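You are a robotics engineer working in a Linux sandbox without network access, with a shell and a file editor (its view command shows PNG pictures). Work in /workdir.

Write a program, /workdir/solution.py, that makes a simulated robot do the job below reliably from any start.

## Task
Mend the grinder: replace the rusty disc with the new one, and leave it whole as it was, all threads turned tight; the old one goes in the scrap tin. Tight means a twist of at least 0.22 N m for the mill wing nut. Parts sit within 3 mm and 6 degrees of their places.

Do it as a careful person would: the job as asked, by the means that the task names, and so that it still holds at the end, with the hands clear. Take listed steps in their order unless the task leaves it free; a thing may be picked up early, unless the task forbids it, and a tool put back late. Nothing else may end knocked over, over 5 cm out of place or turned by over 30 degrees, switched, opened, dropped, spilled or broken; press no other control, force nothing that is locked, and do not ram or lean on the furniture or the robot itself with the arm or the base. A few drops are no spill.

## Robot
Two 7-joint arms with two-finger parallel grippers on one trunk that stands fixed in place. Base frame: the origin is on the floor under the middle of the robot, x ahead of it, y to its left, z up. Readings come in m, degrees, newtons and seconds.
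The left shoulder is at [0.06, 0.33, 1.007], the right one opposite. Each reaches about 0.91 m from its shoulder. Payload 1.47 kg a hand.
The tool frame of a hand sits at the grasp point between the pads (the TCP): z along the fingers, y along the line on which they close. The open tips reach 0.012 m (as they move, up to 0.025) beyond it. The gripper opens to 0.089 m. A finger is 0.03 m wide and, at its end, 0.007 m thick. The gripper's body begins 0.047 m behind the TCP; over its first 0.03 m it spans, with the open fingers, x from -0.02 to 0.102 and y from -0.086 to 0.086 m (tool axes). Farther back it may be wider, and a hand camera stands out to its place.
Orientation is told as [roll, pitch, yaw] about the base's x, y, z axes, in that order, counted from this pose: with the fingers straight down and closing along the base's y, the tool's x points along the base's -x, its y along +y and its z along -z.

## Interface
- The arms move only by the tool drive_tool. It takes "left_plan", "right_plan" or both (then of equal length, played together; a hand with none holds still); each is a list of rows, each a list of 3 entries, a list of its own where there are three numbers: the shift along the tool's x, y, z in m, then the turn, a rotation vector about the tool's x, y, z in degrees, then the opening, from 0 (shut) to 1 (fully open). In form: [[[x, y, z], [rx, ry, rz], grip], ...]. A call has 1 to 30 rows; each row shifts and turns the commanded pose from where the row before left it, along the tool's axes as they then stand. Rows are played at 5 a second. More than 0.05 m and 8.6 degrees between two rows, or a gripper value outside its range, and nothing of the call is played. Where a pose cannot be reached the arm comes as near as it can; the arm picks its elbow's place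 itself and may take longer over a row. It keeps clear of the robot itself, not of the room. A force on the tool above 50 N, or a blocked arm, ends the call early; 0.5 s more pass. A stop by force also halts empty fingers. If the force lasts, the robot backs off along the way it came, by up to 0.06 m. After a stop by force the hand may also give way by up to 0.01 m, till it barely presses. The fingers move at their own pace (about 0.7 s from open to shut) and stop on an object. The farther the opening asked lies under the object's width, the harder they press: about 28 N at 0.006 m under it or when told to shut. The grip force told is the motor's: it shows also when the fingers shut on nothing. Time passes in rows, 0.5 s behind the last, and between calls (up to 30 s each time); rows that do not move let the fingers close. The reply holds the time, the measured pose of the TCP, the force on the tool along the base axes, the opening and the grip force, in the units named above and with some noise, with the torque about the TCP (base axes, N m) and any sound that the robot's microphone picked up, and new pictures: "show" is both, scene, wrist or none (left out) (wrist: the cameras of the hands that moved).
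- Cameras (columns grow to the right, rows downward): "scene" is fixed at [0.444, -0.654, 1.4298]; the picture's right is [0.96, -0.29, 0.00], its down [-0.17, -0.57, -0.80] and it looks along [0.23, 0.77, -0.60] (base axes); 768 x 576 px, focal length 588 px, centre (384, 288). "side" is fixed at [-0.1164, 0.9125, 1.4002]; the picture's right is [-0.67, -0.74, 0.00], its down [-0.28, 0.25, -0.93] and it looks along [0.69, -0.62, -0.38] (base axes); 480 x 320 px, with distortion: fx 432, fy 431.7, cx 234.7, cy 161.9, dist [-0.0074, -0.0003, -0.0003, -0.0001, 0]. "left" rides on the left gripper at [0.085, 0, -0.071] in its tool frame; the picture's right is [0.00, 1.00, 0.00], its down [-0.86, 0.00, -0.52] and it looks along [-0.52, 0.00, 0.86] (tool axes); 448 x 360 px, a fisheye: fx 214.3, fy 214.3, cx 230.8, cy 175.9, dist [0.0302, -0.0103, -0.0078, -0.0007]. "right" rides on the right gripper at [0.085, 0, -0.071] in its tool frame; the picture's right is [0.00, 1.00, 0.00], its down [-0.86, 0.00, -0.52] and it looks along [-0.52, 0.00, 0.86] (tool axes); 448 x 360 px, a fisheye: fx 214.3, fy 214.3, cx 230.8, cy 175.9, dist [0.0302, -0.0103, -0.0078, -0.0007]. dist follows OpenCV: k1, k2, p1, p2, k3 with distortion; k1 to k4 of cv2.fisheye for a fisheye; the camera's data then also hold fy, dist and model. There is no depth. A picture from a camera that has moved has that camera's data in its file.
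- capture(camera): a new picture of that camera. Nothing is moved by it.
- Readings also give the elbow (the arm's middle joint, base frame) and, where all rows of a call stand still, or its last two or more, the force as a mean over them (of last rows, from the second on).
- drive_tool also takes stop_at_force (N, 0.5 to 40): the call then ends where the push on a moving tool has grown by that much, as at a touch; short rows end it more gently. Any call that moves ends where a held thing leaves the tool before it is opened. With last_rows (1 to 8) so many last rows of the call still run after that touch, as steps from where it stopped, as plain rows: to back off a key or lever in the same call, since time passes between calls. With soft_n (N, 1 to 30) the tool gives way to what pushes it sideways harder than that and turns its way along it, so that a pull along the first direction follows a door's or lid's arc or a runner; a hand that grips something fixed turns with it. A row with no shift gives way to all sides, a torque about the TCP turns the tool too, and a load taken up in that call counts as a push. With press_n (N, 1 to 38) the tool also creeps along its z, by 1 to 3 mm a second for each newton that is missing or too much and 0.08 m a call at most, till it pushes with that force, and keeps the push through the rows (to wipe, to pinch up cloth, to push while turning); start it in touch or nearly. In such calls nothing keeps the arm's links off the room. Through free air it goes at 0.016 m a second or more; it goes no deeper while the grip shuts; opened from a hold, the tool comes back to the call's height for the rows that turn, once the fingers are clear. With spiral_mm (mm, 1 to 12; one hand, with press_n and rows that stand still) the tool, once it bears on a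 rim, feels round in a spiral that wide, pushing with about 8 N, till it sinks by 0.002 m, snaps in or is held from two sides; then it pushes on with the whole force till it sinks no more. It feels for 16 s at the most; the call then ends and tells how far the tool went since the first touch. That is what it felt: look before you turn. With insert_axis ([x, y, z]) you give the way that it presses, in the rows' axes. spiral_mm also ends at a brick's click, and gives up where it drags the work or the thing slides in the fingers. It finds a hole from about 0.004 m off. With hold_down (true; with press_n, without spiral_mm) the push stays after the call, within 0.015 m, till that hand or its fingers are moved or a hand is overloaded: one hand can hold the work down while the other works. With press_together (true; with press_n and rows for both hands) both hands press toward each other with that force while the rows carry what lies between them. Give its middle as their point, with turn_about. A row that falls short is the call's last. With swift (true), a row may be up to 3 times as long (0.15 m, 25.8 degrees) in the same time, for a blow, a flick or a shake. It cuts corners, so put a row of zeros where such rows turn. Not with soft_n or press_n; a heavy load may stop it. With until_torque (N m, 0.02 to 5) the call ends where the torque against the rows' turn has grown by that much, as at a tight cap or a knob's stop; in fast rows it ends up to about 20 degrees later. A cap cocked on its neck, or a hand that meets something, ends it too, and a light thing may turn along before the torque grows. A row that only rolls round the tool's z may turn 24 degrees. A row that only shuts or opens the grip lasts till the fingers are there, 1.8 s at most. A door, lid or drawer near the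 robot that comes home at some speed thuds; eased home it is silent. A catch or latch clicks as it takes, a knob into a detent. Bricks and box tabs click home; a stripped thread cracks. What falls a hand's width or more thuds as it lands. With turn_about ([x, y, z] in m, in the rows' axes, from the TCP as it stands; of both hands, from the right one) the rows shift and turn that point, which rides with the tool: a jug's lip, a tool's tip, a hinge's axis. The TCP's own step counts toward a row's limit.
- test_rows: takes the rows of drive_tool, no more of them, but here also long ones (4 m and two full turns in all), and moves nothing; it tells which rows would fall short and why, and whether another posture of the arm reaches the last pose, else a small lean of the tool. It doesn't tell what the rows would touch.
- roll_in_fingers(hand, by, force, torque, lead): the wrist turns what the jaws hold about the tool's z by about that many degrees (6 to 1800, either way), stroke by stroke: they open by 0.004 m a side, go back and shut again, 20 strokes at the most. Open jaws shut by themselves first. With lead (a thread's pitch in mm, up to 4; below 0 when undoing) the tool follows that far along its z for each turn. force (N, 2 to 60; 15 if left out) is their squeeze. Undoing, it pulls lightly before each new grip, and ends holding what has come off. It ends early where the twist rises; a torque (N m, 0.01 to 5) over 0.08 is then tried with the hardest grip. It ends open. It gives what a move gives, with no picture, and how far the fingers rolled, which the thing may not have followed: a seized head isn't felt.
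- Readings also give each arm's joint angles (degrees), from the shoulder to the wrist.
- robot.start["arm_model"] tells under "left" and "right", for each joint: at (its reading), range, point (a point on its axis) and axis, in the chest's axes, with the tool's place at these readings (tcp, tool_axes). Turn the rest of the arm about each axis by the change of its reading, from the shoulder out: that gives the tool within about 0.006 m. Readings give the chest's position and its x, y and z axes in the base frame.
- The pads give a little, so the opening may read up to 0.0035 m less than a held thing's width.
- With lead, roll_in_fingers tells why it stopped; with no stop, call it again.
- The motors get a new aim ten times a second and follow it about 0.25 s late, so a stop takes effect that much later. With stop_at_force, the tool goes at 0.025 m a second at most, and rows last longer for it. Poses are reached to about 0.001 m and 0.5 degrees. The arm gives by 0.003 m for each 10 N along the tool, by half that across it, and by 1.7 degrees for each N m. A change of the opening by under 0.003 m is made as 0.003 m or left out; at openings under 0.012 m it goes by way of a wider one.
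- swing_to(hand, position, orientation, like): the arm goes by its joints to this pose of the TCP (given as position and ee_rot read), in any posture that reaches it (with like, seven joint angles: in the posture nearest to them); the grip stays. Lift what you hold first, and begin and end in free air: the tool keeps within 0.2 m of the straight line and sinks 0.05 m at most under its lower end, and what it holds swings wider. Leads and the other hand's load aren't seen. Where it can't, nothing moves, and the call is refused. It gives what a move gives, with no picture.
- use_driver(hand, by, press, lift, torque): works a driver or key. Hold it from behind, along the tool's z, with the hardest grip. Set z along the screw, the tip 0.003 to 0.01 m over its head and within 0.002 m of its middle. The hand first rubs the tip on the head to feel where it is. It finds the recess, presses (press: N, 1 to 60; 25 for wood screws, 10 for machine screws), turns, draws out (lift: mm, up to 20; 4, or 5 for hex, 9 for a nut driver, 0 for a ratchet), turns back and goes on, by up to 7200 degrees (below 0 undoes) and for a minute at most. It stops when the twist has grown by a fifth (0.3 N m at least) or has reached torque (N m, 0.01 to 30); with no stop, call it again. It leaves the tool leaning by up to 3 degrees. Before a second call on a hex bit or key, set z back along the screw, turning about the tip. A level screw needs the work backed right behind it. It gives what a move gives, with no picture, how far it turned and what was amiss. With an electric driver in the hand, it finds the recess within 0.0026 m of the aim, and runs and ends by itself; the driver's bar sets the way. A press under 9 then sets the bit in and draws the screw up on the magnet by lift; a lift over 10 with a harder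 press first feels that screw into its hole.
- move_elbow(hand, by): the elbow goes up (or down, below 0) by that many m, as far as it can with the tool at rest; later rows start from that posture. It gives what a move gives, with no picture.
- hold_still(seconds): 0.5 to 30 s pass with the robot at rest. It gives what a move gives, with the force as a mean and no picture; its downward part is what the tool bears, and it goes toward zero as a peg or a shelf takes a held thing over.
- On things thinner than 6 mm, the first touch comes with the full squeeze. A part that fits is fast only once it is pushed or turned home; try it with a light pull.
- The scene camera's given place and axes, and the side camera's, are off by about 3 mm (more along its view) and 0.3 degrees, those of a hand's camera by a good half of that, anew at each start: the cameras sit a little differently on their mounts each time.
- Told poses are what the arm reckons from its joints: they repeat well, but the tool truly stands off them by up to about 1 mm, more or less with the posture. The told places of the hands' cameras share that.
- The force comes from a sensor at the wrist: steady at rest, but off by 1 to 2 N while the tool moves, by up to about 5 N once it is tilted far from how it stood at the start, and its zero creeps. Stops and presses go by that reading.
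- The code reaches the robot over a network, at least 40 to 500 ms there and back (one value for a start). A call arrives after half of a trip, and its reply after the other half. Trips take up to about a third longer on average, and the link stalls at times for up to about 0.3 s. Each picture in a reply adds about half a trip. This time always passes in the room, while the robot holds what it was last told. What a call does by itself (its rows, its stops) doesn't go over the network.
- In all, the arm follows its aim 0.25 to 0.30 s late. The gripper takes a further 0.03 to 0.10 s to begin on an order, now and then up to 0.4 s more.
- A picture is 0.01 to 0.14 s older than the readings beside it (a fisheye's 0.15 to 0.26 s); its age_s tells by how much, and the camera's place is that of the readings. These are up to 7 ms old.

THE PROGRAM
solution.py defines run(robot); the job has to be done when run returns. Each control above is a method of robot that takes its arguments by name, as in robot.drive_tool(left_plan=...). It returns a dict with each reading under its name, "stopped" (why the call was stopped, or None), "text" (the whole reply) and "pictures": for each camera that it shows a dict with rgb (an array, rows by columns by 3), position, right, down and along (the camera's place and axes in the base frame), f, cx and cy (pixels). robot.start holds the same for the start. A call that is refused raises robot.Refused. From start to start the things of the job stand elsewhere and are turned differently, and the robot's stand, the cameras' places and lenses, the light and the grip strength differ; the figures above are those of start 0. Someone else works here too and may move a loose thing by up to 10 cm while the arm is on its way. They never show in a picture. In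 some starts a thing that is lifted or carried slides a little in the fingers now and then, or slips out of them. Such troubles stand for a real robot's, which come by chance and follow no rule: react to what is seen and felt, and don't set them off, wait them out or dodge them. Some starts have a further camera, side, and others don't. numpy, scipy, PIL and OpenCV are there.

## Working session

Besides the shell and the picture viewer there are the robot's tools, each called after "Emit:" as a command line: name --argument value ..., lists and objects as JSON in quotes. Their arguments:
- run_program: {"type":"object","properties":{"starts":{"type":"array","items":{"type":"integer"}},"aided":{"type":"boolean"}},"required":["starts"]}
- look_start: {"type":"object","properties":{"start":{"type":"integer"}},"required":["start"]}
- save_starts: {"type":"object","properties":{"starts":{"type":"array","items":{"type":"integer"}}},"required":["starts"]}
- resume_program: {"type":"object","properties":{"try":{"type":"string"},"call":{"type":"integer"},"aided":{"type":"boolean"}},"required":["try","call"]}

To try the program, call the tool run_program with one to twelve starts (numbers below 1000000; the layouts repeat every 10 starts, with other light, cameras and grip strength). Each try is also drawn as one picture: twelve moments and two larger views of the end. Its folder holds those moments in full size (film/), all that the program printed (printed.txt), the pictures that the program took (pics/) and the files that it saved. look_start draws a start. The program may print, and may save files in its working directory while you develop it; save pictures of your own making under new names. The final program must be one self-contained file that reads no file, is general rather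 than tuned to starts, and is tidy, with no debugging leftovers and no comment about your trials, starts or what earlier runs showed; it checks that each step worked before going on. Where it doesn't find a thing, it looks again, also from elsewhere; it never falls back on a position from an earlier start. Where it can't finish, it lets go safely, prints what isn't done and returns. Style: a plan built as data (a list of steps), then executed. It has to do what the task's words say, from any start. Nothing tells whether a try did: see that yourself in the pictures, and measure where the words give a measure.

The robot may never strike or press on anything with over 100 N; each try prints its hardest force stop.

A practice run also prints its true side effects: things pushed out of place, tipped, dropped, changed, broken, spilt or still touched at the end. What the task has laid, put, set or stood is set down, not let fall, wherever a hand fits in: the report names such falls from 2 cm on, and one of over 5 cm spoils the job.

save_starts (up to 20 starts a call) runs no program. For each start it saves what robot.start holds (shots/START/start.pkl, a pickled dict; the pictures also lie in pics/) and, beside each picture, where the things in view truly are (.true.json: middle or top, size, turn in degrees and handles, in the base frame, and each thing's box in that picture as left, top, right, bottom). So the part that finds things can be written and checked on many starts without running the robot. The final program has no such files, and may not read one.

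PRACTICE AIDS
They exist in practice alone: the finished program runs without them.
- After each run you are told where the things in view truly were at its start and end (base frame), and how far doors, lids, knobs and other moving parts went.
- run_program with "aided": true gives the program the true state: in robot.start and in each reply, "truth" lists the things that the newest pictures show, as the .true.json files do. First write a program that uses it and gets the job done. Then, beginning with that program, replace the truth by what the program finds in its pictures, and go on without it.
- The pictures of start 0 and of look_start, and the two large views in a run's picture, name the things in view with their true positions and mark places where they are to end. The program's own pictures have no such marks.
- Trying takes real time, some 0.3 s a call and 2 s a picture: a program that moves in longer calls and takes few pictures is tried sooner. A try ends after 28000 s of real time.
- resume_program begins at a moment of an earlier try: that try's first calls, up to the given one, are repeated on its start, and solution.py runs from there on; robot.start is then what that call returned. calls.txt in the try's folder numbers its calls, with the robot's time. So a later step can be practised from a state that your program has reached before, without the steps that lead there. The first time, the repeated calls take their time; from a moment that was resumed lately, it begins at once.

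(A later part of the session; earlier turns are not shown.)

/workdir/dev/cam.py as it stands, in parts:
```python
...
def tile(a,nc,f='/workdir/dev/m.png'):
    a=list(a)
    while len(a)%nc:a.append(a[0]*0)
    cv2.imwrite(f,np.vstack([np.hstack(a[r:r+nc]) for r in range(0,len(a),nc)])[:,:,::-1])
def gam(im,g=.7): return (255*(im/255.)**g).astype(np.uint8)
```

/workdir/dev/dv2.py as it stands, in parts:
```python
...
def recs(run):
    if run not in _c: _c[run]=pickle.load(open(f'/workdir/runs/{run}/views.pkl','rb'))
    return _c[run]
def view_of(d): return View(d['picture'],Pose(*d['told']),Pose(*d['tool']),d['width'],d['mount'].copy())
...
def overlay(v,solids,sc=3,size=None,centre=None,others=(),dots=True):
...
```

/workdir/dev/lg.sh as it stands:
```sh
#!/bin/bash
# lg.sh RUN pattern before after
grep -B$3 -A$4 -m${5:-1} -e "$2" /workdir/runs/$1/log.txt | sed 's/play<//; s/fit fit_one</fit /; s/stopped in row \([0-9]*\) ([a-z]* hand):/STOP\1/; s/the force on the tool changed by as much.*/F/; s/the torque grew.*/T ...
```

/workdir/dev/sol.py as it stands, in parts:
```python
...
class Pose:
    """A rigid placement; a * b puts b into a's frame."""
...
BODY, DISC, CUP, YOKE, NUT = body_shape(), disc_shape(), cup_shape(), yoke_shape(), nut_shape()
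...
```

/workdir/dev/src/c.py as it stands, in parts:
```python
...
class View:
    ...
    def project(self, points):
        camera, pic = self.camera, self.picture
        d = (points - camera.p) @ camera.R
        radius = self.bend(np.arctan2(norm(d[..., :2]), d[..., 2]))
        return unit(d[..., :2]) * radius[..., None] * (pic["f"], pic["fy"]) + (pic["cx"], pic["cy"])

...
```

View /workdir/dev/m.png

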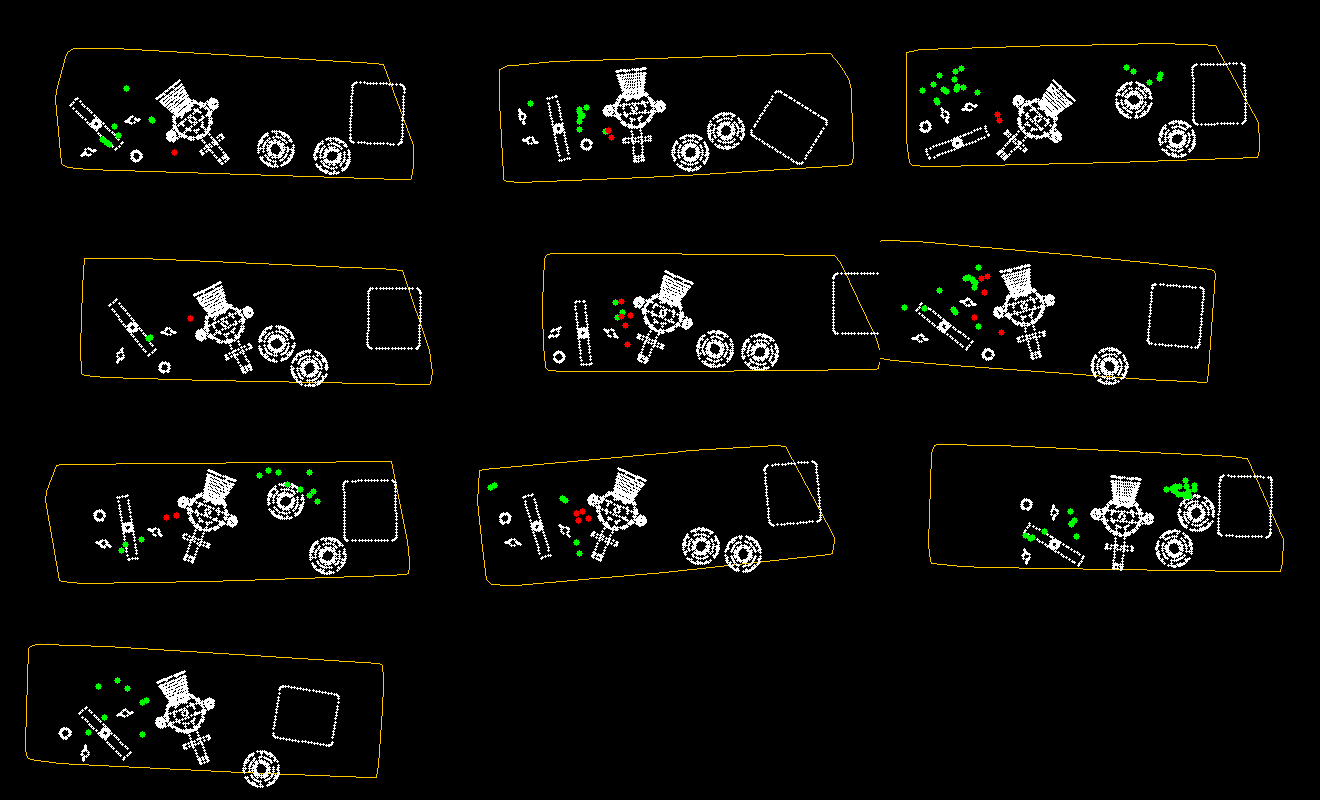

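Emit:
run_program --starts '[42,44,46,47,50,51,53,55,58,59,62,64]' --aided true

```text
start 42: the program ran to its end; ended at 724 s after 413 calls; force stops 0; side effects: none; picture: runs/013_start42/film.png
truly, at the start (base frame, m): spare corn grinder middle [0.702, 0.37, 0.801], turned -134.0 degrees; fixed grinding ring middle [0.715, 0.358, 0.804], turned -134.0 degrees; new disc middle [0.747, 0.114, 0.74], turned 61.0 degrees; brass thrust cup middle [0.715, 0.358, 0.838], turned -134.0 degrees; red mill yoke middle [0.715, 0.358, 0.865], turned -134.0 degrees; mill wing nut middle [0.76, 0.406, 0.867], turned -134.0 degrees; mill wing nut middle [0.669, 0.31, 0.867], turned -134.0 degrees; rusty disc middle [0.715, 0.358, 0.819], turned -134.0 degrees; scrap tin top [0.765, -0.104, 0.734], turned -89.0 degrees
truly, at the end (base frame, m): spare corn grinder middle [0.689, 0.368, 0.801], turned -134.0 degrees; fixed grinding ring middle [0.702, 0.356, 0.804], turned -134.0 degrees; new disc middle [0.701, 0.356, 0.819], turned 46.0 degrees; brass thrust cup middle [0.702, 0.355, 0.838], turned -179.0 degrees; red mill yoke middle [0.703, 0.355, 0.865], turned -134.0 degrees; mill wing nut middle [0.748, 0.403, 0.867], turned 19.0 degrees; mill wing nut middle [0.656, 0.308, 0.867], turned 22.0 degrees; rusty disc middle [0.761, -0.105, 0.744], turned 168.0 degrees; scrap tin top [0.765, -0.104, 0.734], turned -89.0 degrees
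screw the first wing nut tight: the first wing nut slipped out of the fingers
The grinder is mended and the rusty disc lies in the scrap tin.

start 44: the program ran to its end; ended at 906 s after 424 calls; force stops 0; side effects: none; picture: runs/013_start44/film.png
truly, at the start (base frame, m): spare corn grinder middle [0.701, 0.199, 0.801], turned -114.0 degrees; fixed grinding ring middle [0.718, 0.192, 0.804], turned -114.0 degrees; new disc middle [0.619, -0.052, 0.74], turned -179.0 degrees; brass thrust cup middle [0.718, 0.192, 0.838], turned -114.0 degrees; red mill yoke middle [0.718, 0.192, 0.865], turned -114.0 degrees; mill wing nut middle [0.744, 0.253, 0.867], turned -114.0 degrees; mill wing nut middle [0.691, 0.132, 0.867], turned -114.0 degrees; rusty disc middle [0.718, 0.192, 0.819], turned -114.0 degrees; scrap tin top [0.741, -0.302, 0.734], turned -90.0 degrees
truly, at the end (base frame, m): spare corn grinder middle [0.701, 0.2, 0.801], turned -113.0 degrees; fixed grinding ring middle [0.717, 0.193, 0.804], turned -113.0 degrees; new disc middle [0.716, 0.192, 0.819], turned -174.0 degrees; brass thrust cup middle [0.717, 0.194, 0.838], turned -125.0 degrees; red mill yoke middle [0.716, 0.193, 0.865], turned -113.0 degrees; mill wing nut middle [0.743, 0.253, 0.867], turned 45.0 degrees; mill wing nut middle [0.69, 0.132, 0.867], turned -135.0 degrees; rusty disc middle [0.735, -0.304, 0.744], turned -87.0 degrees; scrap tin top [0.741, -0.302, 0.734], turned -90.0 degrees
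The grinder is mended and the rusty disc lies in the scrap tin.

start 46: the program ran to its end; ended at 189 s after 97 calls; force stops 0; side effects: none; picture: runs/013_start46/film.png
truly, at the start (base frame, m): spare corn grinder middle [0.704, 0.237, 0.801], turned -111.0 degrees; fixed grinding ring middle [0.72, 0.231, 0.804], turned -111.0 degrees; new disc middle [0.744, 0.036, 0.74], turned 157.0 degrees; brass thrust cup middle [0.72, 0.231, 0.838], turned -111.0 degrees; red mill yoke middle [0.72, 0.231, 0.865], turned -111.0 degrees; mill wing nut middle [0.744, 0.293, 0.867], turned -111.0 degrees; mill wing nut middle [0.696, 0.17, 0.867], turned -111.0 degrees; rusty disc middle [0.72, 0.231, 0.819], turned -111.0 degrees; scrap tin top [0.723, -0.183, 0.734], turned -89.0 degrees
truly, at the end (base frame, m): spare corn grinder middle [0.704, 0.238, 0.801], turned -111.0 degrees; fixed grinding ring middle [0.721, 0.231, 0.804], turned -111.0 degrees; new disc middle [0.744, 0.036, 0.74], turned 157.0 degrees; brass thrust cup middle [0.721, 0.231, 0.838], turned -111.0 degrees; red mill yoke middle [0.721, 0.231, 0.865], turned -111.0 degrees; mill wing nut middle [0.677, 0.414, 0.738], turned 178.0 degrees; mill wing nut middle [0.697, 0.17, 0.867], turned -111.0 degrees; rusty disc middle [0.721, 0.231, 0.819], turned -111.0 degrees; scrap tin top [0.723, -0.183, 0.734], turned -89.0 degrees
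take off the first wing nut: the first wing nut slipped out of the fingers
take off the first wing nut: there is no room for the hand round the first wing nut
take off the first wing nut: there is no room for the hand round the first wing nut
take off the first wing nut: there is no room for the hand round the first wing nut
Not done: take off the first wing nut; take off the second wing nut; take off the yoke; take off the thrust cup; take off the rusty disc; put on the new disc; put on the thrust cup; put on the yoke; screw the first wing nut tight; screw the second wing nut tight; put the rusty disc in the scrap tin; slide the grinder back to its place; take the hands clear

start 47: the program ran to its end; ended at 859 s after 444 calls; force stops 0; side effects: none; picture: runs/013_start47/film.png
truly, at the start (base frame, m): spare corn grinder middle [0.728, 0.316, 0.801], turned -113.0 degrees; fixed grinding ring middle [0.744, 0.31, 0.804], turned -113.0 degrees; new disc middle [0.612, -0.011, 0.74], turned 27.0 degrees; brass thrust cup middle [0.744, 0.31, 0.838], turned -113.0 degrees; red mill yoke middle [0.744, 0.31, 0.865], turned -113.0 degrees; mill wing nut middle [0.77, 0.37, 0.867], turned -113.0 degrees; mill wing nut middle [0.717, 0.249, 0.867], turned -113.0 degrees; rusty disc middle [0.744, 0.31, 0.819], turned -113.0 degrees; scrap tin top [0.767, -0.143, 0.734], turned -85.0 degrees
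truly, at the end (base frame, m): spare corn grinder middle [0.726, 0.315, 0.801], turned -112.0 degrees; fixed grinding ring middle [0.743, 0.308, 0.804], turned -112.0 degrees; new disc middle [0.742, 0.309, 0.819], turned 68.0 degrees; brass thrust cup middle [0.743, 0.309, 0.838], turned -124.0 degrees; red mill yoke middle [0.743, 0.31, 0.865], turned -113.0 degrees; mill wing nut middle [0.767, 0.37, 0.867], turned 41.0 degrees; mill wing nut middle [0.717, 0.248, 0.867], turned -136.0 degrees; rusty disc middle [0.76, -0.145, 0.744], turned -135.0 degrees; scrap tin top [0.767, -0.143, 0.734], turned -85.0 degrees
The grinder is mended and the rusty disc lies in the scrap tin.

start 50: the program ran to its end; ended at 827 s after 440 calls; force stops 0; side effects: none; picture: runs/013_start50/film.png
truly, at the start (base frame, m): spare corn grinder middle [0.694, 0.257, 0.801], turned -51.0 degrees; fixed grinding ring middle [0.708, 0.268, 0.804], turned -51.0 degrees; new disc middle [0.628, 0.059, 0.74], turned 76.0 degrees; brass thrust cup middle [0.708, 0.268, 0.838], turned -51.0 degrees; red mill yoke middle [0.708, 0.268, 0.865], turned -51.0 degrees; mill wing nut middle [0.667, 0.319, 0.867], turned -51.0 degrees; mill wing nut middle [0.749, 0.216, 0.867], turned -51.0 degrees; rusty disc middle [0.708, 0.268, 0.819], turned -51.0 degrees; scrap tin top [0.72, -0.203, 0.734], turned -92.0 degrees; fridge door middle [0.413, 0.944, 0.933], turned to 0.0 degrees (shut 0.0, open 120.0)
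truly, at the end (base frame, m): spare corn grinder middle [0.685, 0.257, 0.801], turned -51.0 degrees; fixed grinding ring middle [0.699, 0.268, 0.804], turned -51.0 degrees; new disc middle [0.698, 0.267, 0.819], turned 129.0 degrees; brass thrust cup middle [0.699, 0.267, 0.838], turned -6.0 degrees; red mill yoke middle [0.698, 0.268, 0.865], turned -51.0 degrees; mill wing nut middle [0.657, 0.32, 0.867], turned -64.0 degrees; mill wing nut middle [0.74, 0.217, 0.867], turned -72.0 degrees; rusty disc middle [0.716, -0.202, 0.744], turned -19.0 degrees; scrap tin top [0.72, -0.203, 0.734], turned -92.0 degrees
truly, parts that move: fridge door turns from 0 (shut) to 120 (open) degrees: 0 at the start, 0 to 0 on the way, 0 at the end
take off the rusty disc: the rusty disc slipped out of the fingers
The grinder is mended and the rusty disc lies in the scrap tin.

start 51: the program ran to its end; ended at 745 s after 412 calls; force stops 0; side effects: none; picture: runs/013_start51/film.png
truly, at the start (base frame, m): spare corn grinder middle [0.711, 0.262, 0.801], turned -85.0 degrees; fixed grinding ring middle [0.728, 0.264, 0.804], turned -85.0 degrees; new disc middle [0.671, 0.034, 0.74], turned -174.0 degrees; brass thrust cup middle [0.728, 0.264, 0.838], turned -85.0 degrees; red mill yoke middle [0.728, 0.264, 0.865], turned -85.0 degrees; mill wing nut middle [0.722, 0.329, 0.867], turned -85.0 degrees; mill wing nut middle [0.734, 0.198, 0.867], turned -85.0 degrees; rusty disc middle [0.728, 0.264, 0.819], turned -85.0 degrees; scrap tin top [0.682, -0.128, 0.734], turned 149.0 degrees
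truly, at the end (base frame, m): spare corn grinder middle [0.709, 0.262, 0.801], turned -85.0 degrees; fixed grinding ring middle [0.726, 0.264, 0.804], turned -85.0 degrees; new disc middle [0.725, 0.263, 0.819], turned -145.0 degrees; brass thrust cup middle [0.725, 0.264, 0.838], turned -74.0 degrees; red mill yoke middle [0.725, 0.263, 0.865], turned -85.0 degrees; mill wing nut middle [0.72, 0.329, 0.867], turned -111.0 degrees; mill wing nut middle [0.732, 0.198, 0.867], turned 72.0 degrees; rusty disc middle [0.681, -0.126, 0.744], turned -72.0 degrees; scrap tin top [0.682, -0.128, 0.734], turned 149.0 degrees
The grinder is mended and the rusty disc lies in the scrap tin.

start 53: the program ran to its end; ended at 775 s after 433 calls; force stops 0; side effects: none; picture: runs/013_start53/film.png
truly, at the start (base frame, m): spare corn grinder middle [0.723, 0.168, 0.801], turned -64.0 degrees; fixed grinding ring middle [0.738, 0.176, 0.804], turned -64.0 degrees; new disc middle [0.578, -0.026, 0.74], turned 106.0 degrees; brass thrust cup middle [0.738, 0.176, 0.838], turned -64.0 degrees; red mill yoke middle [0.738, 0.176, 0.865], turned -64.0 degrees; mill wing nut middle [0.709, 0.235, 0.867], turned -64.0 degrees; mill wing nut middle [0.768, 0.117, 0.867], turned -64.0 degrees; rusty disc middle [0.738, 0.176, 0.819], turned -64.0 degrees; scrap tin top [0.703, -0.248, 0.734], turned -92.0 degrees; fridge door middle [0.413, 0.994, 0.933], turned to 0.0 degrees (shut 0.0, open 120.0)
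truly, at the end (base frame, m): spare corn grinder middle [0.719, 0.168, 0.801], turned -64.0 degrees; fixed grinding ring middle [0.735, 0.176, 0.804], turned -64.0 degrees; new disc middle [0.735, 0.176, 0.819], turned 176.0 degrees; brass thrust cup middle [0.734, 0.176, 0.838], turned -18.0 degrees; red mill yoke middle [0.735, 0.177, 0.865], turned -64.0 degrees; mill wing nut middle [0.705, 0.235, 0.867], turned 96.0 degrees; mill wing nut middle [0.763, 0.117, 0.867], turned 89.0 degrees; rusty disc middle [0.7, -0.25, 0.744], turned -83.0 degrees; scrap tin top [0.703, -0.248, 0.734], turned -92.0 degrees
truly, parts that move: fridge door turns from 0 (shut) to 120 (open) degrees: 0 at the start, 0 to 0 on the way, 0 at the end
The grinder is mended and the rusty disc lies in the scrap tin.

start 55: the program ran to its end; ended at 872 s after 402 calls; force stops 0; side effects: none; picture: runs/013_start55/film.png
truly, at the start (base frame, m): spare corn grinder middle [0.726, 0.387, 0.801], turned -76.0 degrees; fixed grinding ring middle [0.743, 0.392, 0.804], turned -76.0 degrees; new disc middle [0.584, 0.177, 0.74], turned -142.0 degrees; brass thrust cup middle [0.743, 0.392, 0.838], turned -76.0 degrees; red mill yoke middle [0.743, 0.392, 0.865], turned -76.0 degrees; mill wing nut middle [0.727, 0.456, 0.867], turned -76.0 degrees; mill wing nut middle [0.759, 0.328, 0.867], turned -76.0 degrees; rusty disc middle [0.743, 0.392, 0.819], turned -76.0 degrees; scrap tin top [0.712, 0.009, 0.734], turned -94.0 degrees
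truly, at the end (base frame, m): spare corn grinder middle [0.717, 0.385, 0.801], turned -76.0 degrees; fixed grinding ring middle [0.734, 0.389, 0.804], turned -76.0 degrees; new disc middle [0.733, 0.39, 0.819], turned -136.0 degrees; brass thrust cup middle [0.735, 0.39, 0.838], turned -45.0 degrees; red mill yoke middle [0.735, 0.389, 0.865], turned -76.0 degrees; mill wing nut middle [0.718, 0.453, 0.867], turned -105.0 degrees; mill wing nut middle [0.749, 0.325, 0.867], turned -100.0 degrees; rusty disc middle [0.708, 0.011, 0.744], turned -116.0 degrees; scrap tin top [0.712, 0.009, 0.734], turned -94.0 degrees
The grinder is mended and the rusty disc lies in the scrap tin.

start 58: the program ran to its end; ended at 217 s after 116 calls; force stops 0; side effects: none; picture: runs/013_start58/film.png
truly, at the start (base frame, m): spare corn grinder middle [0.707, 0.141, 0.801], turned -95.0 degrees; fixed grinding ring middle [0.725, 0.139, 0.804], turned -95.0 degrees; new disc middle [0.715, -0.042, 0.74], turned 176.0 degrees; brass thrust cup middle [0.725, 0.139, 0.838], turned -95.0 degrees; red mill yoke middle [0.725, 0.139, 0.865], turned -95.0 degrees; mill wing nut middle [0.731, 0.205, 0.867], turned -95.0 degrees; mill wing nut middle [0.719, 0.073, 0.867], turned -95.0 degrees; rusty disc middle [0.725, 0.139, 0.819], turned -95.0 degrees; scrap tin top [0.734, -0.172, 0.734], turned -92.0 degrees
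truly, at the end (base frame, m): spare corn grinder middle [0.693, 0.146, 0.801], turned -96.0 degrees; fixed grinding ring middle [0.71, 0.144, 0.804], turned -96.0 degrees; new disc middle [0.715, -0.042, 0.74], turned 176.0 degrees; brass thrust cup middle [0.711, 0.144, 0.838], turned -96.0 degrees; red mill yoke middle [0.71, 0.144, 0.865], turned -96.0 degrees; mill wing nut middle [0.644, 0.198, 0.738], turned 116.0 degrees; mill wing nut middle [0.704, 0.079, 0.867], turned -96.0 degrees; rusty disc middle [0.71, 0.144, 0.819], turned -96.0 degrees; scrap tin top [0.734, -0.171, 0.734], turned -92.0 degrees
take off the first wing nut: the first wing nut slipped out of the fingers
take off the first wing nut: there is no room for the hand round the first wing nut
take off the first wing nut: there is no room for the hand round the first wing nut
take off the first wing nut: there is no room for the hand round the first wing nut
Not done: take off the first wing nut; take off the second wing nut; take off the yoke; take off the thrust cup; take off the rusty disc; put on the new disc; put on the thrust cup; put on the yoke; screw the first wing nut tight; screw the second wing nut tight; put the rusty disc in the scrap tin; slide the grinder back to its place; take the hands clear

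start 59: the program ran to its end; ended at 753 s after 426 calls; force stops 0; side effects: none; picture: runs/013_start59/film.png
truly, at the start (base frame, m): spare corn grinder middle [0.727, 0.278, 0.801], turned -68.0 degrees; fixed grinding ring middle [0.744, 0.285, 0.804], turned -68.0 degrees; new disc middle [0.576, 0.098, 0.74], turned 75.0 degrees; brass thrust cup middle [0.744, 0.285, 0.838], turned -68.0 degrees; red mill yoke middle [0.744, 0.285, 0.865], turned -68.0 degrees; mill wing nut middle [0.719, 0.346, 0.867], turned -68.0 degrees; mill wing nut middle [0.768, 0.223, 0.867], turned -68.0 degrees; rusty disc middle [0.744, 0.285, 0.819], turned -68.0 degrees; scrap tin top [0.711, -0.015, 0.734], turned -7.0 degrees
truly, at the end (base frame, m): spare corn grinder middle [0.726, 0.278, 0.801], turned -68.0 degrees; fixed grinding ring middle [0.743, 0.285, 0.804], turned -67.0 degrees; new disc middle [0.742, 0.286, 0.819], turned 112.0 degrees; brass thrust cup middle [0.742, 0.285, 0.838], turned -33.0 degrees; red mill yoke middle [0.743, 0.284, 0.865], turned -68.0 degrees; mill wing nut middle [0.717, 0.346, 0.867], turned -93.0 degrees; mill wing nut middle [0.767, 0.224, 0.867], turned -92.0 degrees; rusty disc middle [0.706, -0.013, 0.744], turned -118.0 degrees; scrap tin top [0.711, -0.015, 0.734], turned -7.0 degrees
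The grinder is mended and the rusty disc lies in the scrap tin.

start 62: the program ran to its end; ended at 804 s after 413 calls; force stops 0; side effects: none; picture: runs/013_start62/film.png
truly, at the start (base frame, m): spare corn grinder middle [0.702, 0.37, 0.801], turned -134.0 degrees; fixed grinding ring middle [0.715, 0.358, 0.804], turned -134.0 degrees; new disc middle [0.747, 0.114, 0.74], turned 61.0 degrees; brass thrust cup middle [0.715, 0.358, 0.838], turned -134.0 degrees; red mill yoke middle [0.715, 0.358, 0.865], turned -134.0 degrees; mill wing nut middle [0.76, 0.406, 0.867], turned -134.0 degrees; mill wing nut middle [0.669, 0.31, 0.867], turned -134.0 degrees; rusty disc middle [0.715, 0.358, 0.819], turned -134.0 degrees; scrap tin top [0.765, -0.104, 0.734], turned -89.0 degrees
truly, at the end (base frame, m): spare corn grinder middle [0.7, 0.37, 0.801], turned -133.0 degrees; fixed grinding ring middle [0.713, 0.358, 0.804], turned -133.0 degrees; new disc middle [0.714, 0.359, 0.819], turned 47.0 degrees; brass thrust cup middle [0.713, 0.359, 0.838], turned 92.0 degrees; red mill yoke middle [0.713, 0.359, 0.865], turned -133.0 degrees; mill wing nut middle [0.758, 0.407, 0.867], turned 21.0 degrees; mill wing nut middle [0.668, 0.31, 0.867], turned 25.0 degrees; rusty disc middle [0.748, -0.107, 0.744], turned 159.0 degrees; scrap tin top [0.759, -0.1, 0.734], turned -88.0 degrees
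The grinder is mended and the rusty disc lies in the scrap tin.

start 64: the program ran to its end; ended at 754 s after 401 calls; force stops 0; side effects: none; picture: runs/013_start64/film.png
truly, at the start (base frame, m): spare corn grinder middle [0.701, 0.199, 0.801], turned -114.0 degrees; fixed grinding ring middle [0.718, 0.192, 0.804], turned -114.0 degrees; new disc middle [0.619, -0.052, 0.74], turned -179.0 degrees; brass thrust cup middle [0.718, 0.192, 0.838], turned -114.0 degrees; red mill yoke middle [0.718, 0.192, 0.865], turned -114.0 degrees; mill wing nut middle [0.744, 0.253, 0.867], turned -114.0 degrees; mill wing nut middle [0.691, 0.132, 0.867], turned -114.0 degrees; rusty disc middle [0.718, 0.192, 0.819], turned -114.0 degrees; scrap tin top [0.741, -0.302, 0.734], turned -90.0 degrees
truly, at the end (base frame, m): spare corn grinder middle [0.704, 0.199, 0.801], turned -113.0 degrees; fixed grinding ring middle [0.72, 0.192, 0.804], turned -113.0 degrees; new disc middle [0.72, 0.191, 0.819], turned -173.0 degrees; brass thrust cup middle [0.721, 0.192, 0.838], turned -133.0 degrees; red mill yoke middle [0.719, 0.192, 0.865], turned -113.0 degrees; mill wing nut middle [0.746, 0.252, 0.867], turned 40.0 degrees; mill wing nut middle [0.694, 0.131, 0.867], turned 38.0 degrees; rusty disc middle [0.734, -0.3, 0.744], turned -88.0 degrees; scrap tin top [0.741, -0.302, 0.734], turned -90.0 degrees
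The grinder is mended and the rusty disc lies in the scrap tin.
```

```bash
cd /workdir/dev && ./lg.sh 013_start46 '!!!' 6 14 1 200; echo; ./lg.sh 013_start58 '!!!' 4 12 1 200; echo; grep -A30 '=== put the rusty' ../runs/013_start62/log.txt | grep -A12 'go<travel<scrap' | cut -c1-170 | head -20
```

```text
73 137s l go<stroke n10 [744.4 293.3 890.9] y69 e[-0.1 0.8 -0.8][-0.1 0.1 0.2] F[0.1 0.0 0.1] T0.00 w50.1 
74 138s l jaws<stroke n1 [744.4 293.2 891.3] y69 e[-0.0 0.4 -0.1][-0.1 0.0 0.1] F[0.3 -0.2 0.2] T0.00 w16.0 
75 140s l stroke<unscrew n9 [744.7 293.0 892.5] y249 e[0.2 0.5 0.1][0.0 0.1 -0.1] F[0.0 -0.3 0.3] T0.00 w16.0 
76 142s l feel<unscrew n5 [744.3 293.2 896.4] y249 e[-0.2 0.7 0.0][-0.1 0.2 -0.2] F[0.2 -0.3 -0.2] T0.00 w16.0 
77 143s l feel<lift n3 [744.7 293.0 905.4] y249 e[0.2 0.5 0.0][-0.1 0.1 -0.1] F[0.3 0.0 -0.1] T0.00 w16.0 
78 146s l go<travel n17 [647.7 478.7 924.8] y255 e[7.4 -12.4 142.2][-0.5 0.0 0.1] F[0.1 -0.2 -0.1] T0.01 w0.0 STOP8 the held thing left the tool; 
!!! Setback the first wing nut slipped out of the fingers
--- recover
79 147s l jaws<let_go n1 [647.6 478.7 924.5] y255 e[-0.1 0.0 -0.3][0.0 0.0 0.0] F[0.0 -0.1 0.3] T0.00 w17.9 
80 149s l go<let_go n2 [647.7 479.1 957.4] y255 e[0.0 0.4 0.6][0.0 0.0 0.0] F[0.1 0.1 0.3] T0.00 w17.9 
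81 152s l go<travel n14 [744.4 292.5 926.1] y177 e[0.1 -0.1 0.5][-0.2 0.1 -0.1] F[0.1 -0.2 0.1] T0.01 w17.9 
82 LOOK 5 search<find_part<recover
    fit sight_loose<sight_part N [732.5 298.7 730.6] y-45.0 t0.0 share 0.43 moved [0.3 0.1 0.0] ERR [55.5 -115.3 3.6] y-43.0 t90
    fit sight_loose<sight_part N [666.2 411.9 730.6] y-146.6 t0.0 share 0.46 moved [1.1 -1.8 0.0] ERR [-10.8 -2.1 3.6] y35.4 t90
    fit sight_loose<sight_part N [654.5 -136.8 734.6] y86.9 t0.0 share 0.59 moved [-0.3 -9.0 0.0] ERR [-42.5 -306.8 -121.4] y17.9 t0
=== take off the first wing nut (t=152, call 82)
83 159s l go<travel n27 [654.7 -137.0 795.8] y87 e[0.2 -0.2 -1.2][0.1 -0.0 0.2] F[0.1 -0.2 -0.1] T0.00 w34.7 
84 LOOK 6 reach_for<pick<take_off
    fit sight_loose<sight_part N [639.1 -136.4 734.6] y-157.6 t0.0 share 0.32 moved [-0.4 0.4 0.0] ERR [-57.9 -306.4 -121.4] y-46.6 t0
    fit sight_loose<sight_part N [639.1 -135.4 734.6] y-149.8 t0.0 share 0.27 moved [0.3 -0.1 0.0] ERR [-57.9 -305.4 -121.4] y-38.8 t0
    fit sight_loose<sight_part N [791.6 -318.5 730.6] y-81.2 t0.0 share 0.03 moved [-1.1 1.0 0.0] ERR [94.6 -488.5 -125.4] y29.8 t0

97 183s l stroke<unscrew n9 [716.2 209.6 893.3] y266 e[-0.1 0.9 -0.5][-0.1 -0.2 0.1] F[-0.1 -0.1 0.1] T0.00 w15.8 
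98 185s l feel<unscrew n5 [716.1 209.5 897.5] y266 e[-0.2 0.8 -0.3][-0.3 -0.2 0.1] F[-0.1 0.2 0.1] T0.00 w15.8 
99 186s l feel<lift n3 [715.9 209.9 906.5] y266 e[-0.4 1.2 -0.3][-0.3 -0.2 0.2] F[0.1 0.2 -0.3] T-0.01 w15.8 
100 188s l go<travel n17 [715.5 208.8 924.8] y205 e[-4.3 -103.9 142.6][26.5 -0.2 0.2] F[-0.1 0.2 0.1] T0.00 w0.0 STOP4 the held thing left the tool; 
!!! Setback the first wing nut slipped out of the fingers
--- recover
101 189s l jaws<let_go n1 [715.7 209.0 925.0] y205 e[0.2 0.2 0.2][0.1 0.1 0.0] F[-0.2 0.2 0.1] T-0.01 w18.0 
102 190s l go<let_go n2 [714.9 208.9 957.2] y205 e[-0.6 0.1 0.4][0.1 0.1 0.0] F[0.0 0.3 0.3] T0.01 w18.0 
103 193s l go<travel n8 [716.7 208.6 924.8] y170 e[0.4 0.1 -0.4][-0.0 0.0 0.0] F[0.0 0.1 0.2] T0.01 w18.0 
104 LOOK 7 search<find_part<recover
    fit sight_loose<sight_part N [704.3 209.3 730.2] y79.1 t0.0 share 0.51 moved [-1.6 -0.7 0.0] ERR [60.3 11.3 3.2] y-36.9 t90
    fit sight_loose<sight_part N [536.2 109.4 730.2] y-136.0 t0.0 share 0.32 moved [0.1 1.4 0.0] ERR [-107.8 -88.6 3.2] y-72.0 t90
    fit sight_loose<sight_part N [526.1 106.2 720.2] y-134.3 t0.0 share 0.32 moved [0.5 1.3 0.0] ERR [-117.9 -91.8 -6.8] y-70.3 t90
    fit sight_grinder<sight_part B [710.5 143.8 730.2] y-95.6 t0.0 share 0.84 moved [0.6 -0.5 0.0] ERR [0.5 -0.2 0.7] y0.4 t0
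    fit sight_mounted<sight_part N [717.0 209.5 852.6] y24.5 t0.0 share 0.33 moved [0.0 -0.0 -2.6] ERR [13.0 130.5 -3.4] y-59.5 t0
105 196s l go<travel n9 [716.7 208.7 925.3] y270 e[0.4 0.2 0.1][-0.0 0.1 -0.1] F[0.0 0.1 0.3] T0.01 w18.0 
106 LOOK 8 search<find_part<recover
```

```bash
cd /workdir/dev && grep -A40 '=== put the rusty' ../runs/013_start62/log.txt | sed 's/stopped in row/STOP/' | cut -c1-150 | tail -22; grep -h -B2 '!!!.*slipped' ../runs/01[23]*/log.txt | grep -v -e '^--' | sed 's/stopped in row/STOP/' | cut -c1-130; cat > t8.py <<'EOF'
from dv2 import *
ims=[]
for r,ks in (('013_start46',[5]),('013_start58',[7,8,9,10,11])):
    for k in ks:
        d=recs(r)[k];v=view_of(d);t=[t for t in d['truth'] if 'nut' in t['name'] and t['centre'][2]<.75]
        if not t: continue
        c=v.project(np.array(t[0]['centre']));print(r,k,t[0],c)
        ims.append(overlay(v,[(NUT,Pose())],5,(440,400),c,dots=False))
tile(ims,3)
EOF
python t8.py
```

```text
400 779s r play<jaws<let_go n1 [752.7 -106.0 776.0] y-162 e[0.4 0.4 1.0][0.0 0.1 0.0] F[0.5 -0.5 0.8] T0.01 w45.6 
401 780s r play<go<let_go n2 [753.8 -106.2 809.9] y-162 e[1.5 0.2 2.9][-0.0 0.3 -0.1] F[0.8 -1.1 1.6] T0.00 w45.6 
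402 LOOK 40 scrap<run<run
    fit fit_one<sight_tin<scrap T [755.8 -99.7 729.4] y2.4 t0.0 share 0.98 moved [0.7 -0.6 -1.3] 
    fit fit_one<sight_loose<scrap D [744.3 -107.1 734.5] y-141.6 t0.0 share 0.81 moved [-0.3 0.2 -0.2] ERR [-3.7 -0.1 1.0] y-0.6 t0
=== slide the grinder back to its place (t=780, call 402)
403 786s r play<go<travel n18 [379.8 -380.1 1060.2] y-162 e[-0.2 -0.1 0.2][0.2 -0.3 -0.4] F[0.8 -0.2 0.7] T-0.01 w45.6 
404 789s l play<go<travel n14 [697.9 357.1 907.4] y226 e[-0.4 -0.4 0.7][-0.1 -0.0 0.1] F[0.1 0.4 -0.2] T-0.01 w42.0 
405 LOOK 41 reach_for<slide_grinder<put_back
    fit fit_one<sight_grinder<sight_part B [698.1 357.9 730.7] y-133.7 t0.0 share 0.92 moved [-0.2 0.4 0.0] ERR [0.1 0.9 1.2] y0.3 t0
    fit fit_one<sight_mounted<sight_part Y [698.1 357.8 848.0] y-134.3 t0.0 share 0.95 moved [0.0 -0.1 0.3] ERR [0.1 0.8 -0.0] y-0.3 t0
406 791s l play<go<reach_for n2 [697.6 358.1 900.1] y226 e[-0.5 0.2 0.4][-0.1 0.1 0.2] F[0.4 0.8 0.4] T-0.01 w42.4 
407 793s l play<feel<reach_for n7 [697.7 358.1 874.0] y226 e[-0.4 0.2 -0.7][-0.1 -0.1 0.2] F[0.2 0.6 0.0] T0.00 w42.0 
408 795s l play<jaws<slide_grinder n1 [698.0 357.8 874.4] y226 e[-0.1 -0.1 -0.3][0.0 0.1 0.2] F[0.7 -0.1 0.1] T-0.23 w24.0 
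409 797s l play<feel<slide_grinder n5 [714.1 360.0 874.8] y227 e[-3.0 0.3 0.1][0.5 -0.3 0.1] F[-8.1 -0.3 2.8] T0.14 w24.0 
410 799s l play<jaws<let_go n1 [713.6 359.7 874.7] y227 e[-3.5 -0.0 0.0][0.5 -0.2 0.3] F[0.5 0.7 -0.2] T0.00 w41.6 
411 800s l play<go<let_go n2 [717.2 359.4 907.1] y226 e[0.1 -0.3 0.4][0.0 0.3 -0.1] F[0.0 0.5 0.1] T-0.01 w41.6 
412 LOOK 42 slide_grinder<put_back<run
    fit fit_one<sight_grinder<slide_grinder B [713.8 359.7 730.7] y-132.9 t0.0 share 0.94 moved [-0.3 -0.3 0.0] ERR [0.8 1.7 1.2] y0.1 t0
=== take the hands clear (t=800, call 412)
413 804s l play<go<travel n14 [380.3 379.4 1060.1] y226 e[0.3 -0.6 0.1][0.0 -0.1 -0.0] F[0.1 0.7 -0.1] T-0.02 w41.6 
mount [ 1.3  -1.44 -3.61 -0.32 -0.16  0.02] real 1927 sim 804.1
170 343s l play<feel<lift n3 [700.2 269.0 869.1] y188 e[0.3 -0.0 0.0][-0.3 -0.0 0.2] F[-0.3 -0.4 -0.6] T0.00 w25.8 
171 345s l play<go<travel n23 [700.3 269.6 926.8] y234 e[80.3 -259.4 144.2][-26.1 0.4 -0.2] F[-0.3 -0.2 -0.2] T-0.01 w0.0 STOP 5 (
!!! Setback the thrust cup slipped out of the fingers
221 453s l play<feel<lift n2 [621.0 530.5 762.6] y140 e[0.3 0.5 -0.5][-0.2 -0.3 -0.0] F[-0.4 -0.2 -0.4] T0.01 w25.5 
222 456s l play<go<travel n21 [621.3 530.4 925.6] y180 e[-77.4 261.6 50.2][-38.9 -0.2 0.3] F[-0.5 -0.3 -0.5] T0.00 w0.0 STOP 8 (le
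!!! Setback the thrust cup slipped out of the fingers
227 405s l play<feel<lift n2 [726.4 467.8 761.0] y281 e[-1.0 0.0 -0.5][0.0 0.0 0.0] F[-0.5 0.0 -1.7] T-0.01 w24.0 
228 407s l play<go<travel n21 [727.1 467.2 870.0] y281 e[10.7 179.2 -40.3][169.5 0.1 0.0] F[-0.4 0.1 0.0] T0.00 w0.0 STOP 4 (left 
!!! Setback the yoke slipped out of the fingers
239 422s l play<feel<lift n2 [714.3 586.3 763.3] y202 e[0.6 0.1 -0.3][0.1 0.2 -0.0] F[-0.4 0.6 -0.1] T0.00 w16.8 
240 423s l play<go<travel n13 [709.7 584.0 897.2] y202 e[-38.7 178.9 -15.1][-23.7 0.1 -0.1] F[-0.2 0.1 1.6] T0.01 w0.0 STOP 5 (lef
!!! Setback the first wing nut slipped out of the fingers
77 143s l play<feel<lift n3 [744.7 293.0 905.4] y249 e[0.2 0.5 0.0][-0.1 0.1 -0.1] F[0.3 0.0 -0.1] T0.00 w16.0 
78 146s l play<go<travel n17 [647.7 478.7 924.8] y255 e[7.4 -12.4 142.2][-0.5 0.0 0.1] F[0.1 -0.2 -0.1] T0.01 w0.0 STOP 8 (left ha
!!! Setback the first wing nut slipped out of the fingers
213 410s l play<feel<lift n9 [699.1 268.8 879.7] y159 e[0.3 0.4 0.6][0.1 0.1 0.1] F[0.6 0.0 -3.1] T-0.01 w28.1 
214 413s l play<go<travel n22 [663.0 111.9 927.8] y152 e[44.5 193.3 134.7][8.6 -0.2 -0.1] F[0.7 0.3 -0.1] T-0.01 w0.0 STOP 8 (left
!!! Setback the rusty disc slipped out of the fingers
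99 186s l play<feel<lift n3 [715.9 209.9 906.5] y266 e[-0.4 1.2 -0.3][-0.3 -0.2 0.2] F[0.1 0.2 -0.3] T-0.01 w15.8 
100 188s l play<go<travel n17 [715.5 208.8 924.8] y205 e[-4.3 -103.9 142.6][26.5 -0.2 0.2] F[-0.1 0.2 0.1] T0.00 w0.0 STOP 4 (left
!!! Setback the first wing nut slipped out of the fingers
013_start46 5 {'name': 'mill wing nut', 'centre': [0.677, 0.414, 0.738], 'size': [0.038, 0.017, 0.022], 'yaw': 178.0, 'tilt': 90, 'foot_top_z': [0.724, 0.752]} [151.81 177.5 ]
013_start58 7 {'name': 'mill wing nut', 'centre': [0.644, 0.198, 0.738], 'size': [0.038, 0.017, 0.022], 'yaw': 116.0, 'tilt': 90, 'foot_top_z': [0.724, 0.752]} [247.15 174.92]
013_start58 8 {'name': 'mill wing nut', 'centre': [0.644, 0.198, 0.738], 'size': [0.038, 0.017, 0.022], 'yaw': 116.0, 'tilt': 90, 'foot_top_z': [0.724, 0.752]} [174.9  136.03]
013_start58 9 {'name': 'mill wing nut', 'centre': [0.644, 0.198, 0.738], 'size': [0.038, 0.017, 0.022], 'yaw': 116.0, 'tilt': 90, 'foot_top_z': [0.724, 0.752]} [283.56 101.5 ]
013_start58 10 {'name': 'mill wing nut', 'centre': [0.644, 0.198, 0.738], 'size': [0.038, 0.017, 0.022], 'yaw': 116.0, 'tilt': 90, 'foot_top_z': [0.724, 0.752]} [214.81 135.58]
013_start58 11 {'name': 'mill wing nut', 'centre': [0.644, 0.198, 0.738], 'size': [0.038, 0.017, 0.022], 'yaw': 116.0, 'tilt': 90, 'foot_top_z': [0.724, 0.752]} [329.14 119.38]
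```

View /workdir/dev/m.png

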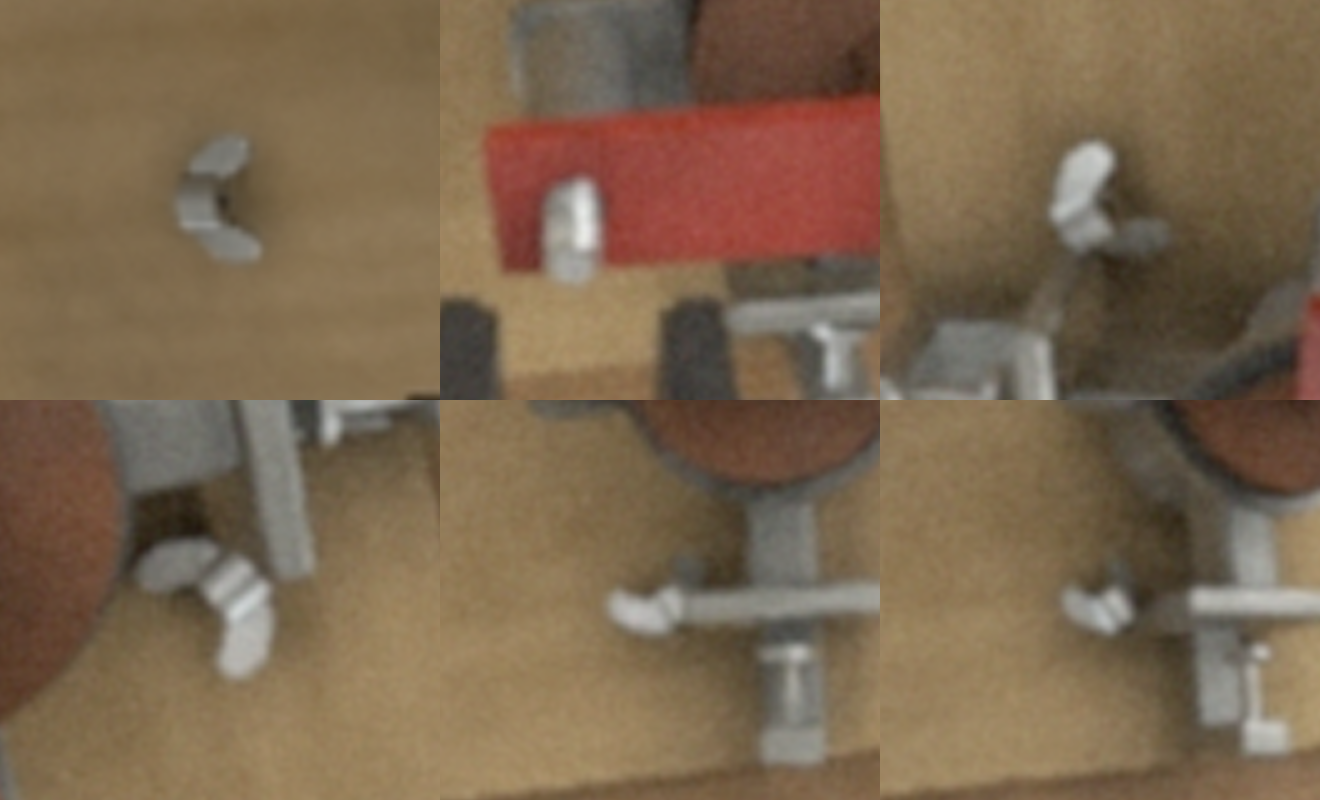

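```bash
cd /workdir/dev && grep -B13 '^400 ' ../runs/013_start62/log.txt | sed 's/stopped in row/STOP/; s/play<//; s/fit fit_one</fit /' | cut -c1-150; ./lg.sh 013_start50 '!!!' 0 12 1 150 | grep fit; for s in 42 44 47 50 51 53 55 59 62 64; do grep -h 'feel<scrap' ../runs/013_start$s/log.txt | cut -c1-140; done
```

```text
390 764s r go<travel n25 [658.8 17.9 799.9] y-148 e[-1.3 0.5 0.2][0.1 0.0 0.1] F[0.7 -0.3 0.8] T-0.01 w46.0 
391 LOOK 38 reach_for<pick<scrap
    fit sight_loose<sight_part D [657.2 17.8 731.8] y-177.6 t0.0 share 0.83 moved [0.1 0.4 1.1] ERR [-1.8 0.8 2.3] y0.4 t0
392 765s r go<reach_for n2 [656.4 18.0 793.5] y-147 e[-0.8 0.2 0.8][0.3 0.1 0.3] F[0.5 -0.2 1.0] T0.00 w46.0 
393 768s r feel<reach_for n7 [656.5 17.5 767.9] y-147 e[-0.7 -0.3 0.2][0.2 0.1 0.2] F[0.7 -0.2 1.0] T0.01 w46.0 
394 769s r jaws<take_hold n1 [656.4 18.3 768.6] y-147 e[-0.8 0.5 0.9][0.2 0.2 0.1] F[0.6 -1.8 2.2] T0.03 w28.0 
395 770s r feel<lift n2 [656.7 17.3 772.2] y-147 e[-0.5 -0.5 -0.5][0.2 0.0 0.1] F[0.7 -0.3 -1.8] T0.00 w28.0 
396 773s r go<travel n9 [756.6 -99.0 829.1] y-162 e[-0.8 0.1 -0.3][-0.0 0.0 0.2] F[0.7 -0.4 -1.6] T0.00 w28.0 
397 LOOK 39 scrap<run<run
    fit sight_tin<scrap T [763.5 -102.8 729.8] y1.2 t0.0 share 1.00 moved [-1.1 -0.0 1.4] 
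    fit measure<sight_held D [758.8 -96.3 792.0] y168.3 t4.5 share 0.96 moved [-0.2 0.1 0.4] ERR [-1.9 1.3 0.5] y0.3 t5
398 775s r go<scrap n3 [751.8 -106.2 804.9] y-162 e[-0.9 0.2 -0.3][-0.1 -0.1 0.2] F[0.5 -0.3 -1.5] T0.01 w28.0 
399 778s r feel<scrap n10 [752.3 -106.4 775.0] y-162 e[-0.4 0.0 7.8][-0.1 -0.2 0.2] F[0.5 -0.4 -1.8] T0.01 w28.0 STOP 10 (right hand): the force on th
400 779s r jaws<let_go n1 [752.7 -106.0 776.0] y-162 e[0.4 0.4 1.0][0.0 0.1 0.0] F[0.5 -0.5 0.8] T0.01 w45.6 
    fit sight_loose<sight_part D [689.8 265.4 731.1] y-20.9 t0.0 share 0.00 moved [0.0 0.0 0.0] ERR [17.8 124.4 1.6] y-20.9 t0
    fit sight_loose<sight_part D [672.0 141.4 731.1] y-178.8 t0.0 share 0.86 moved [0.1 0.6 0.0] ERR [-0.0 0.4 1.6] y1.2 t0
    fit sight_loose<sight_part D [671.9 141.1 731.1] y179.9 t0.0 share 0.90 moved [-0.1 -0.3 0.0] ERR [-0.1 0.1 1.6] y-0.1 t0
409 717s r play<feel<scrap n10 [758.6 -104.1 776.0] y-162 e[-0.4 -0.5 6.2][-0.0 0.1 -0.1] F[0.0 0.1 -1.2] T0.00 w28.1 stopped in row 10 (rig
420 898s r play<feel<scrap n10 [736.4 -303.3 771.6] y-177 e[-0.3 0.1 5.2][0.3 0.0 0.0] F[0.5 0.3 -2.4] T0.01 w28.1 stopped in row 10 (right 
430 831s r play<feel<scrap n10 [756.3 -145.3 772.8] y-165 e[-0.6 0.5 6.8][-0.1 -0.3 -0.1] F[-0.8 -0.2 -0.9] T0.01 w28.0 stopped in row 10 (r
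436 820s r play<feel<scrap n10 [717.9 -201.3 771.9] y-169 e[-0.9 -0.0 4.9][0.2 -0.2 0.1] F[-0.4 0.1 -2.3] T0.01 w28.1 stopped in row 10 (rig
408 738s r play<feel<scrap n10 [686.4 -124.7 775.5] y-162 e[0.3 0.8 9.1][-0.1 -0.0 0.1] F[0.7 0.0 -2.3] T-0.01 w28.1 stopped in row 10 (righ
419 748s r play<feel<scrap n10 [700.9 -250.3 772.0] y-173 e[0.4 0.3 8.0][-0.0 -0.0 0.1] F[0.5 0.0 -2.2] T0.00 w27.9 stopped in row 10 (right
197 432s l play<feel<scrap n10 [707.0 11.6 773.2] y154 e[0.0 0.0 8.1][0.1 0.0 -0.1] F[0.2 1.0 -1.0] T-0.01 w27.9 stopped in row 10 (left han
217 390s l play<feel<scrap n10 [703.6 -11.1 774.2] y152 e[-1.3 0.6 8.2][0.2 -0.0 0.1] F[0.1 0.3 -2.1] T0.00 w27.9 stopped in row 9 (left han
399 778s r play<feel<scrap n10 [752.3 -106.4 775.0] y-162 e[-0.4 0.0 7.8][-0.1 -0.2 0.2] F[0.5 -0.4 -1.8] T0.01 w28.0 stopped in row 10 (rig
397 747s r play<feel<scrap n10 [733.9 -299.6 771.1] y-178 e[0.3 0.5 8.5][-0.1 0.1 0.0] F[0.0 0.2 -1.4] T0.01 w28.0 stopped in row 10 (right 
```

```bash
cd /workdir/dev && python - <<'EOF'
from dv2 import *
R_=recs('013_start62')
for k in (37,38,39,40):
    print(k,[(t['name'],t.get('top',t.get('centre')),t['yaw'],t.get('tilt')) for t in R_[k]['truth'] if t['name'] in('scrap tin','rusty disc')])
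tile([gam(R_[k]['picture']['rgb'],.75) for k in (39,40)],2)
EOF
grep -E '^(398|399|400|401)\b' ../runs/013_start62/calls.txt | cut -c1-400
```

```text
37 [('rusty disc', [0.659, 0.017, 0.74], -178.0, 0), ('scrap tin', [0.765, -0.104, 0.734], -89.0, None)]
38 [('rusty disc', [0.659, 0.017, 0.74], -178.0, 0), ('scrap tin', [0.765, -0.104, 0.734], -89.0, None), ('scrap tin', [0.765, -0.104, 0.741], -89.0, 0)]
39 [('rusty disc', [0.76, -0.098, 0.802], 168.0, 5), ('scrap tin', [0.765, -0.104, 0.734], -89.0, None), ('scrap tin', [0.765, -0.104, 0.741], -89.0, 0)]
40 [('rusty disc', [0.748, -0.107, 0.744], 159.0, 0), ('scrap tin', [0.759, -0.1, 0.734], -88.0, None), ('scrap tin', [0.759, -0.1, 0.741], -88.0, 0)]
398 774.9 s drive_tool
399 777.8 s drive_tool
400 779.0 s drive_tool
401 780.2 s drive_tool
```

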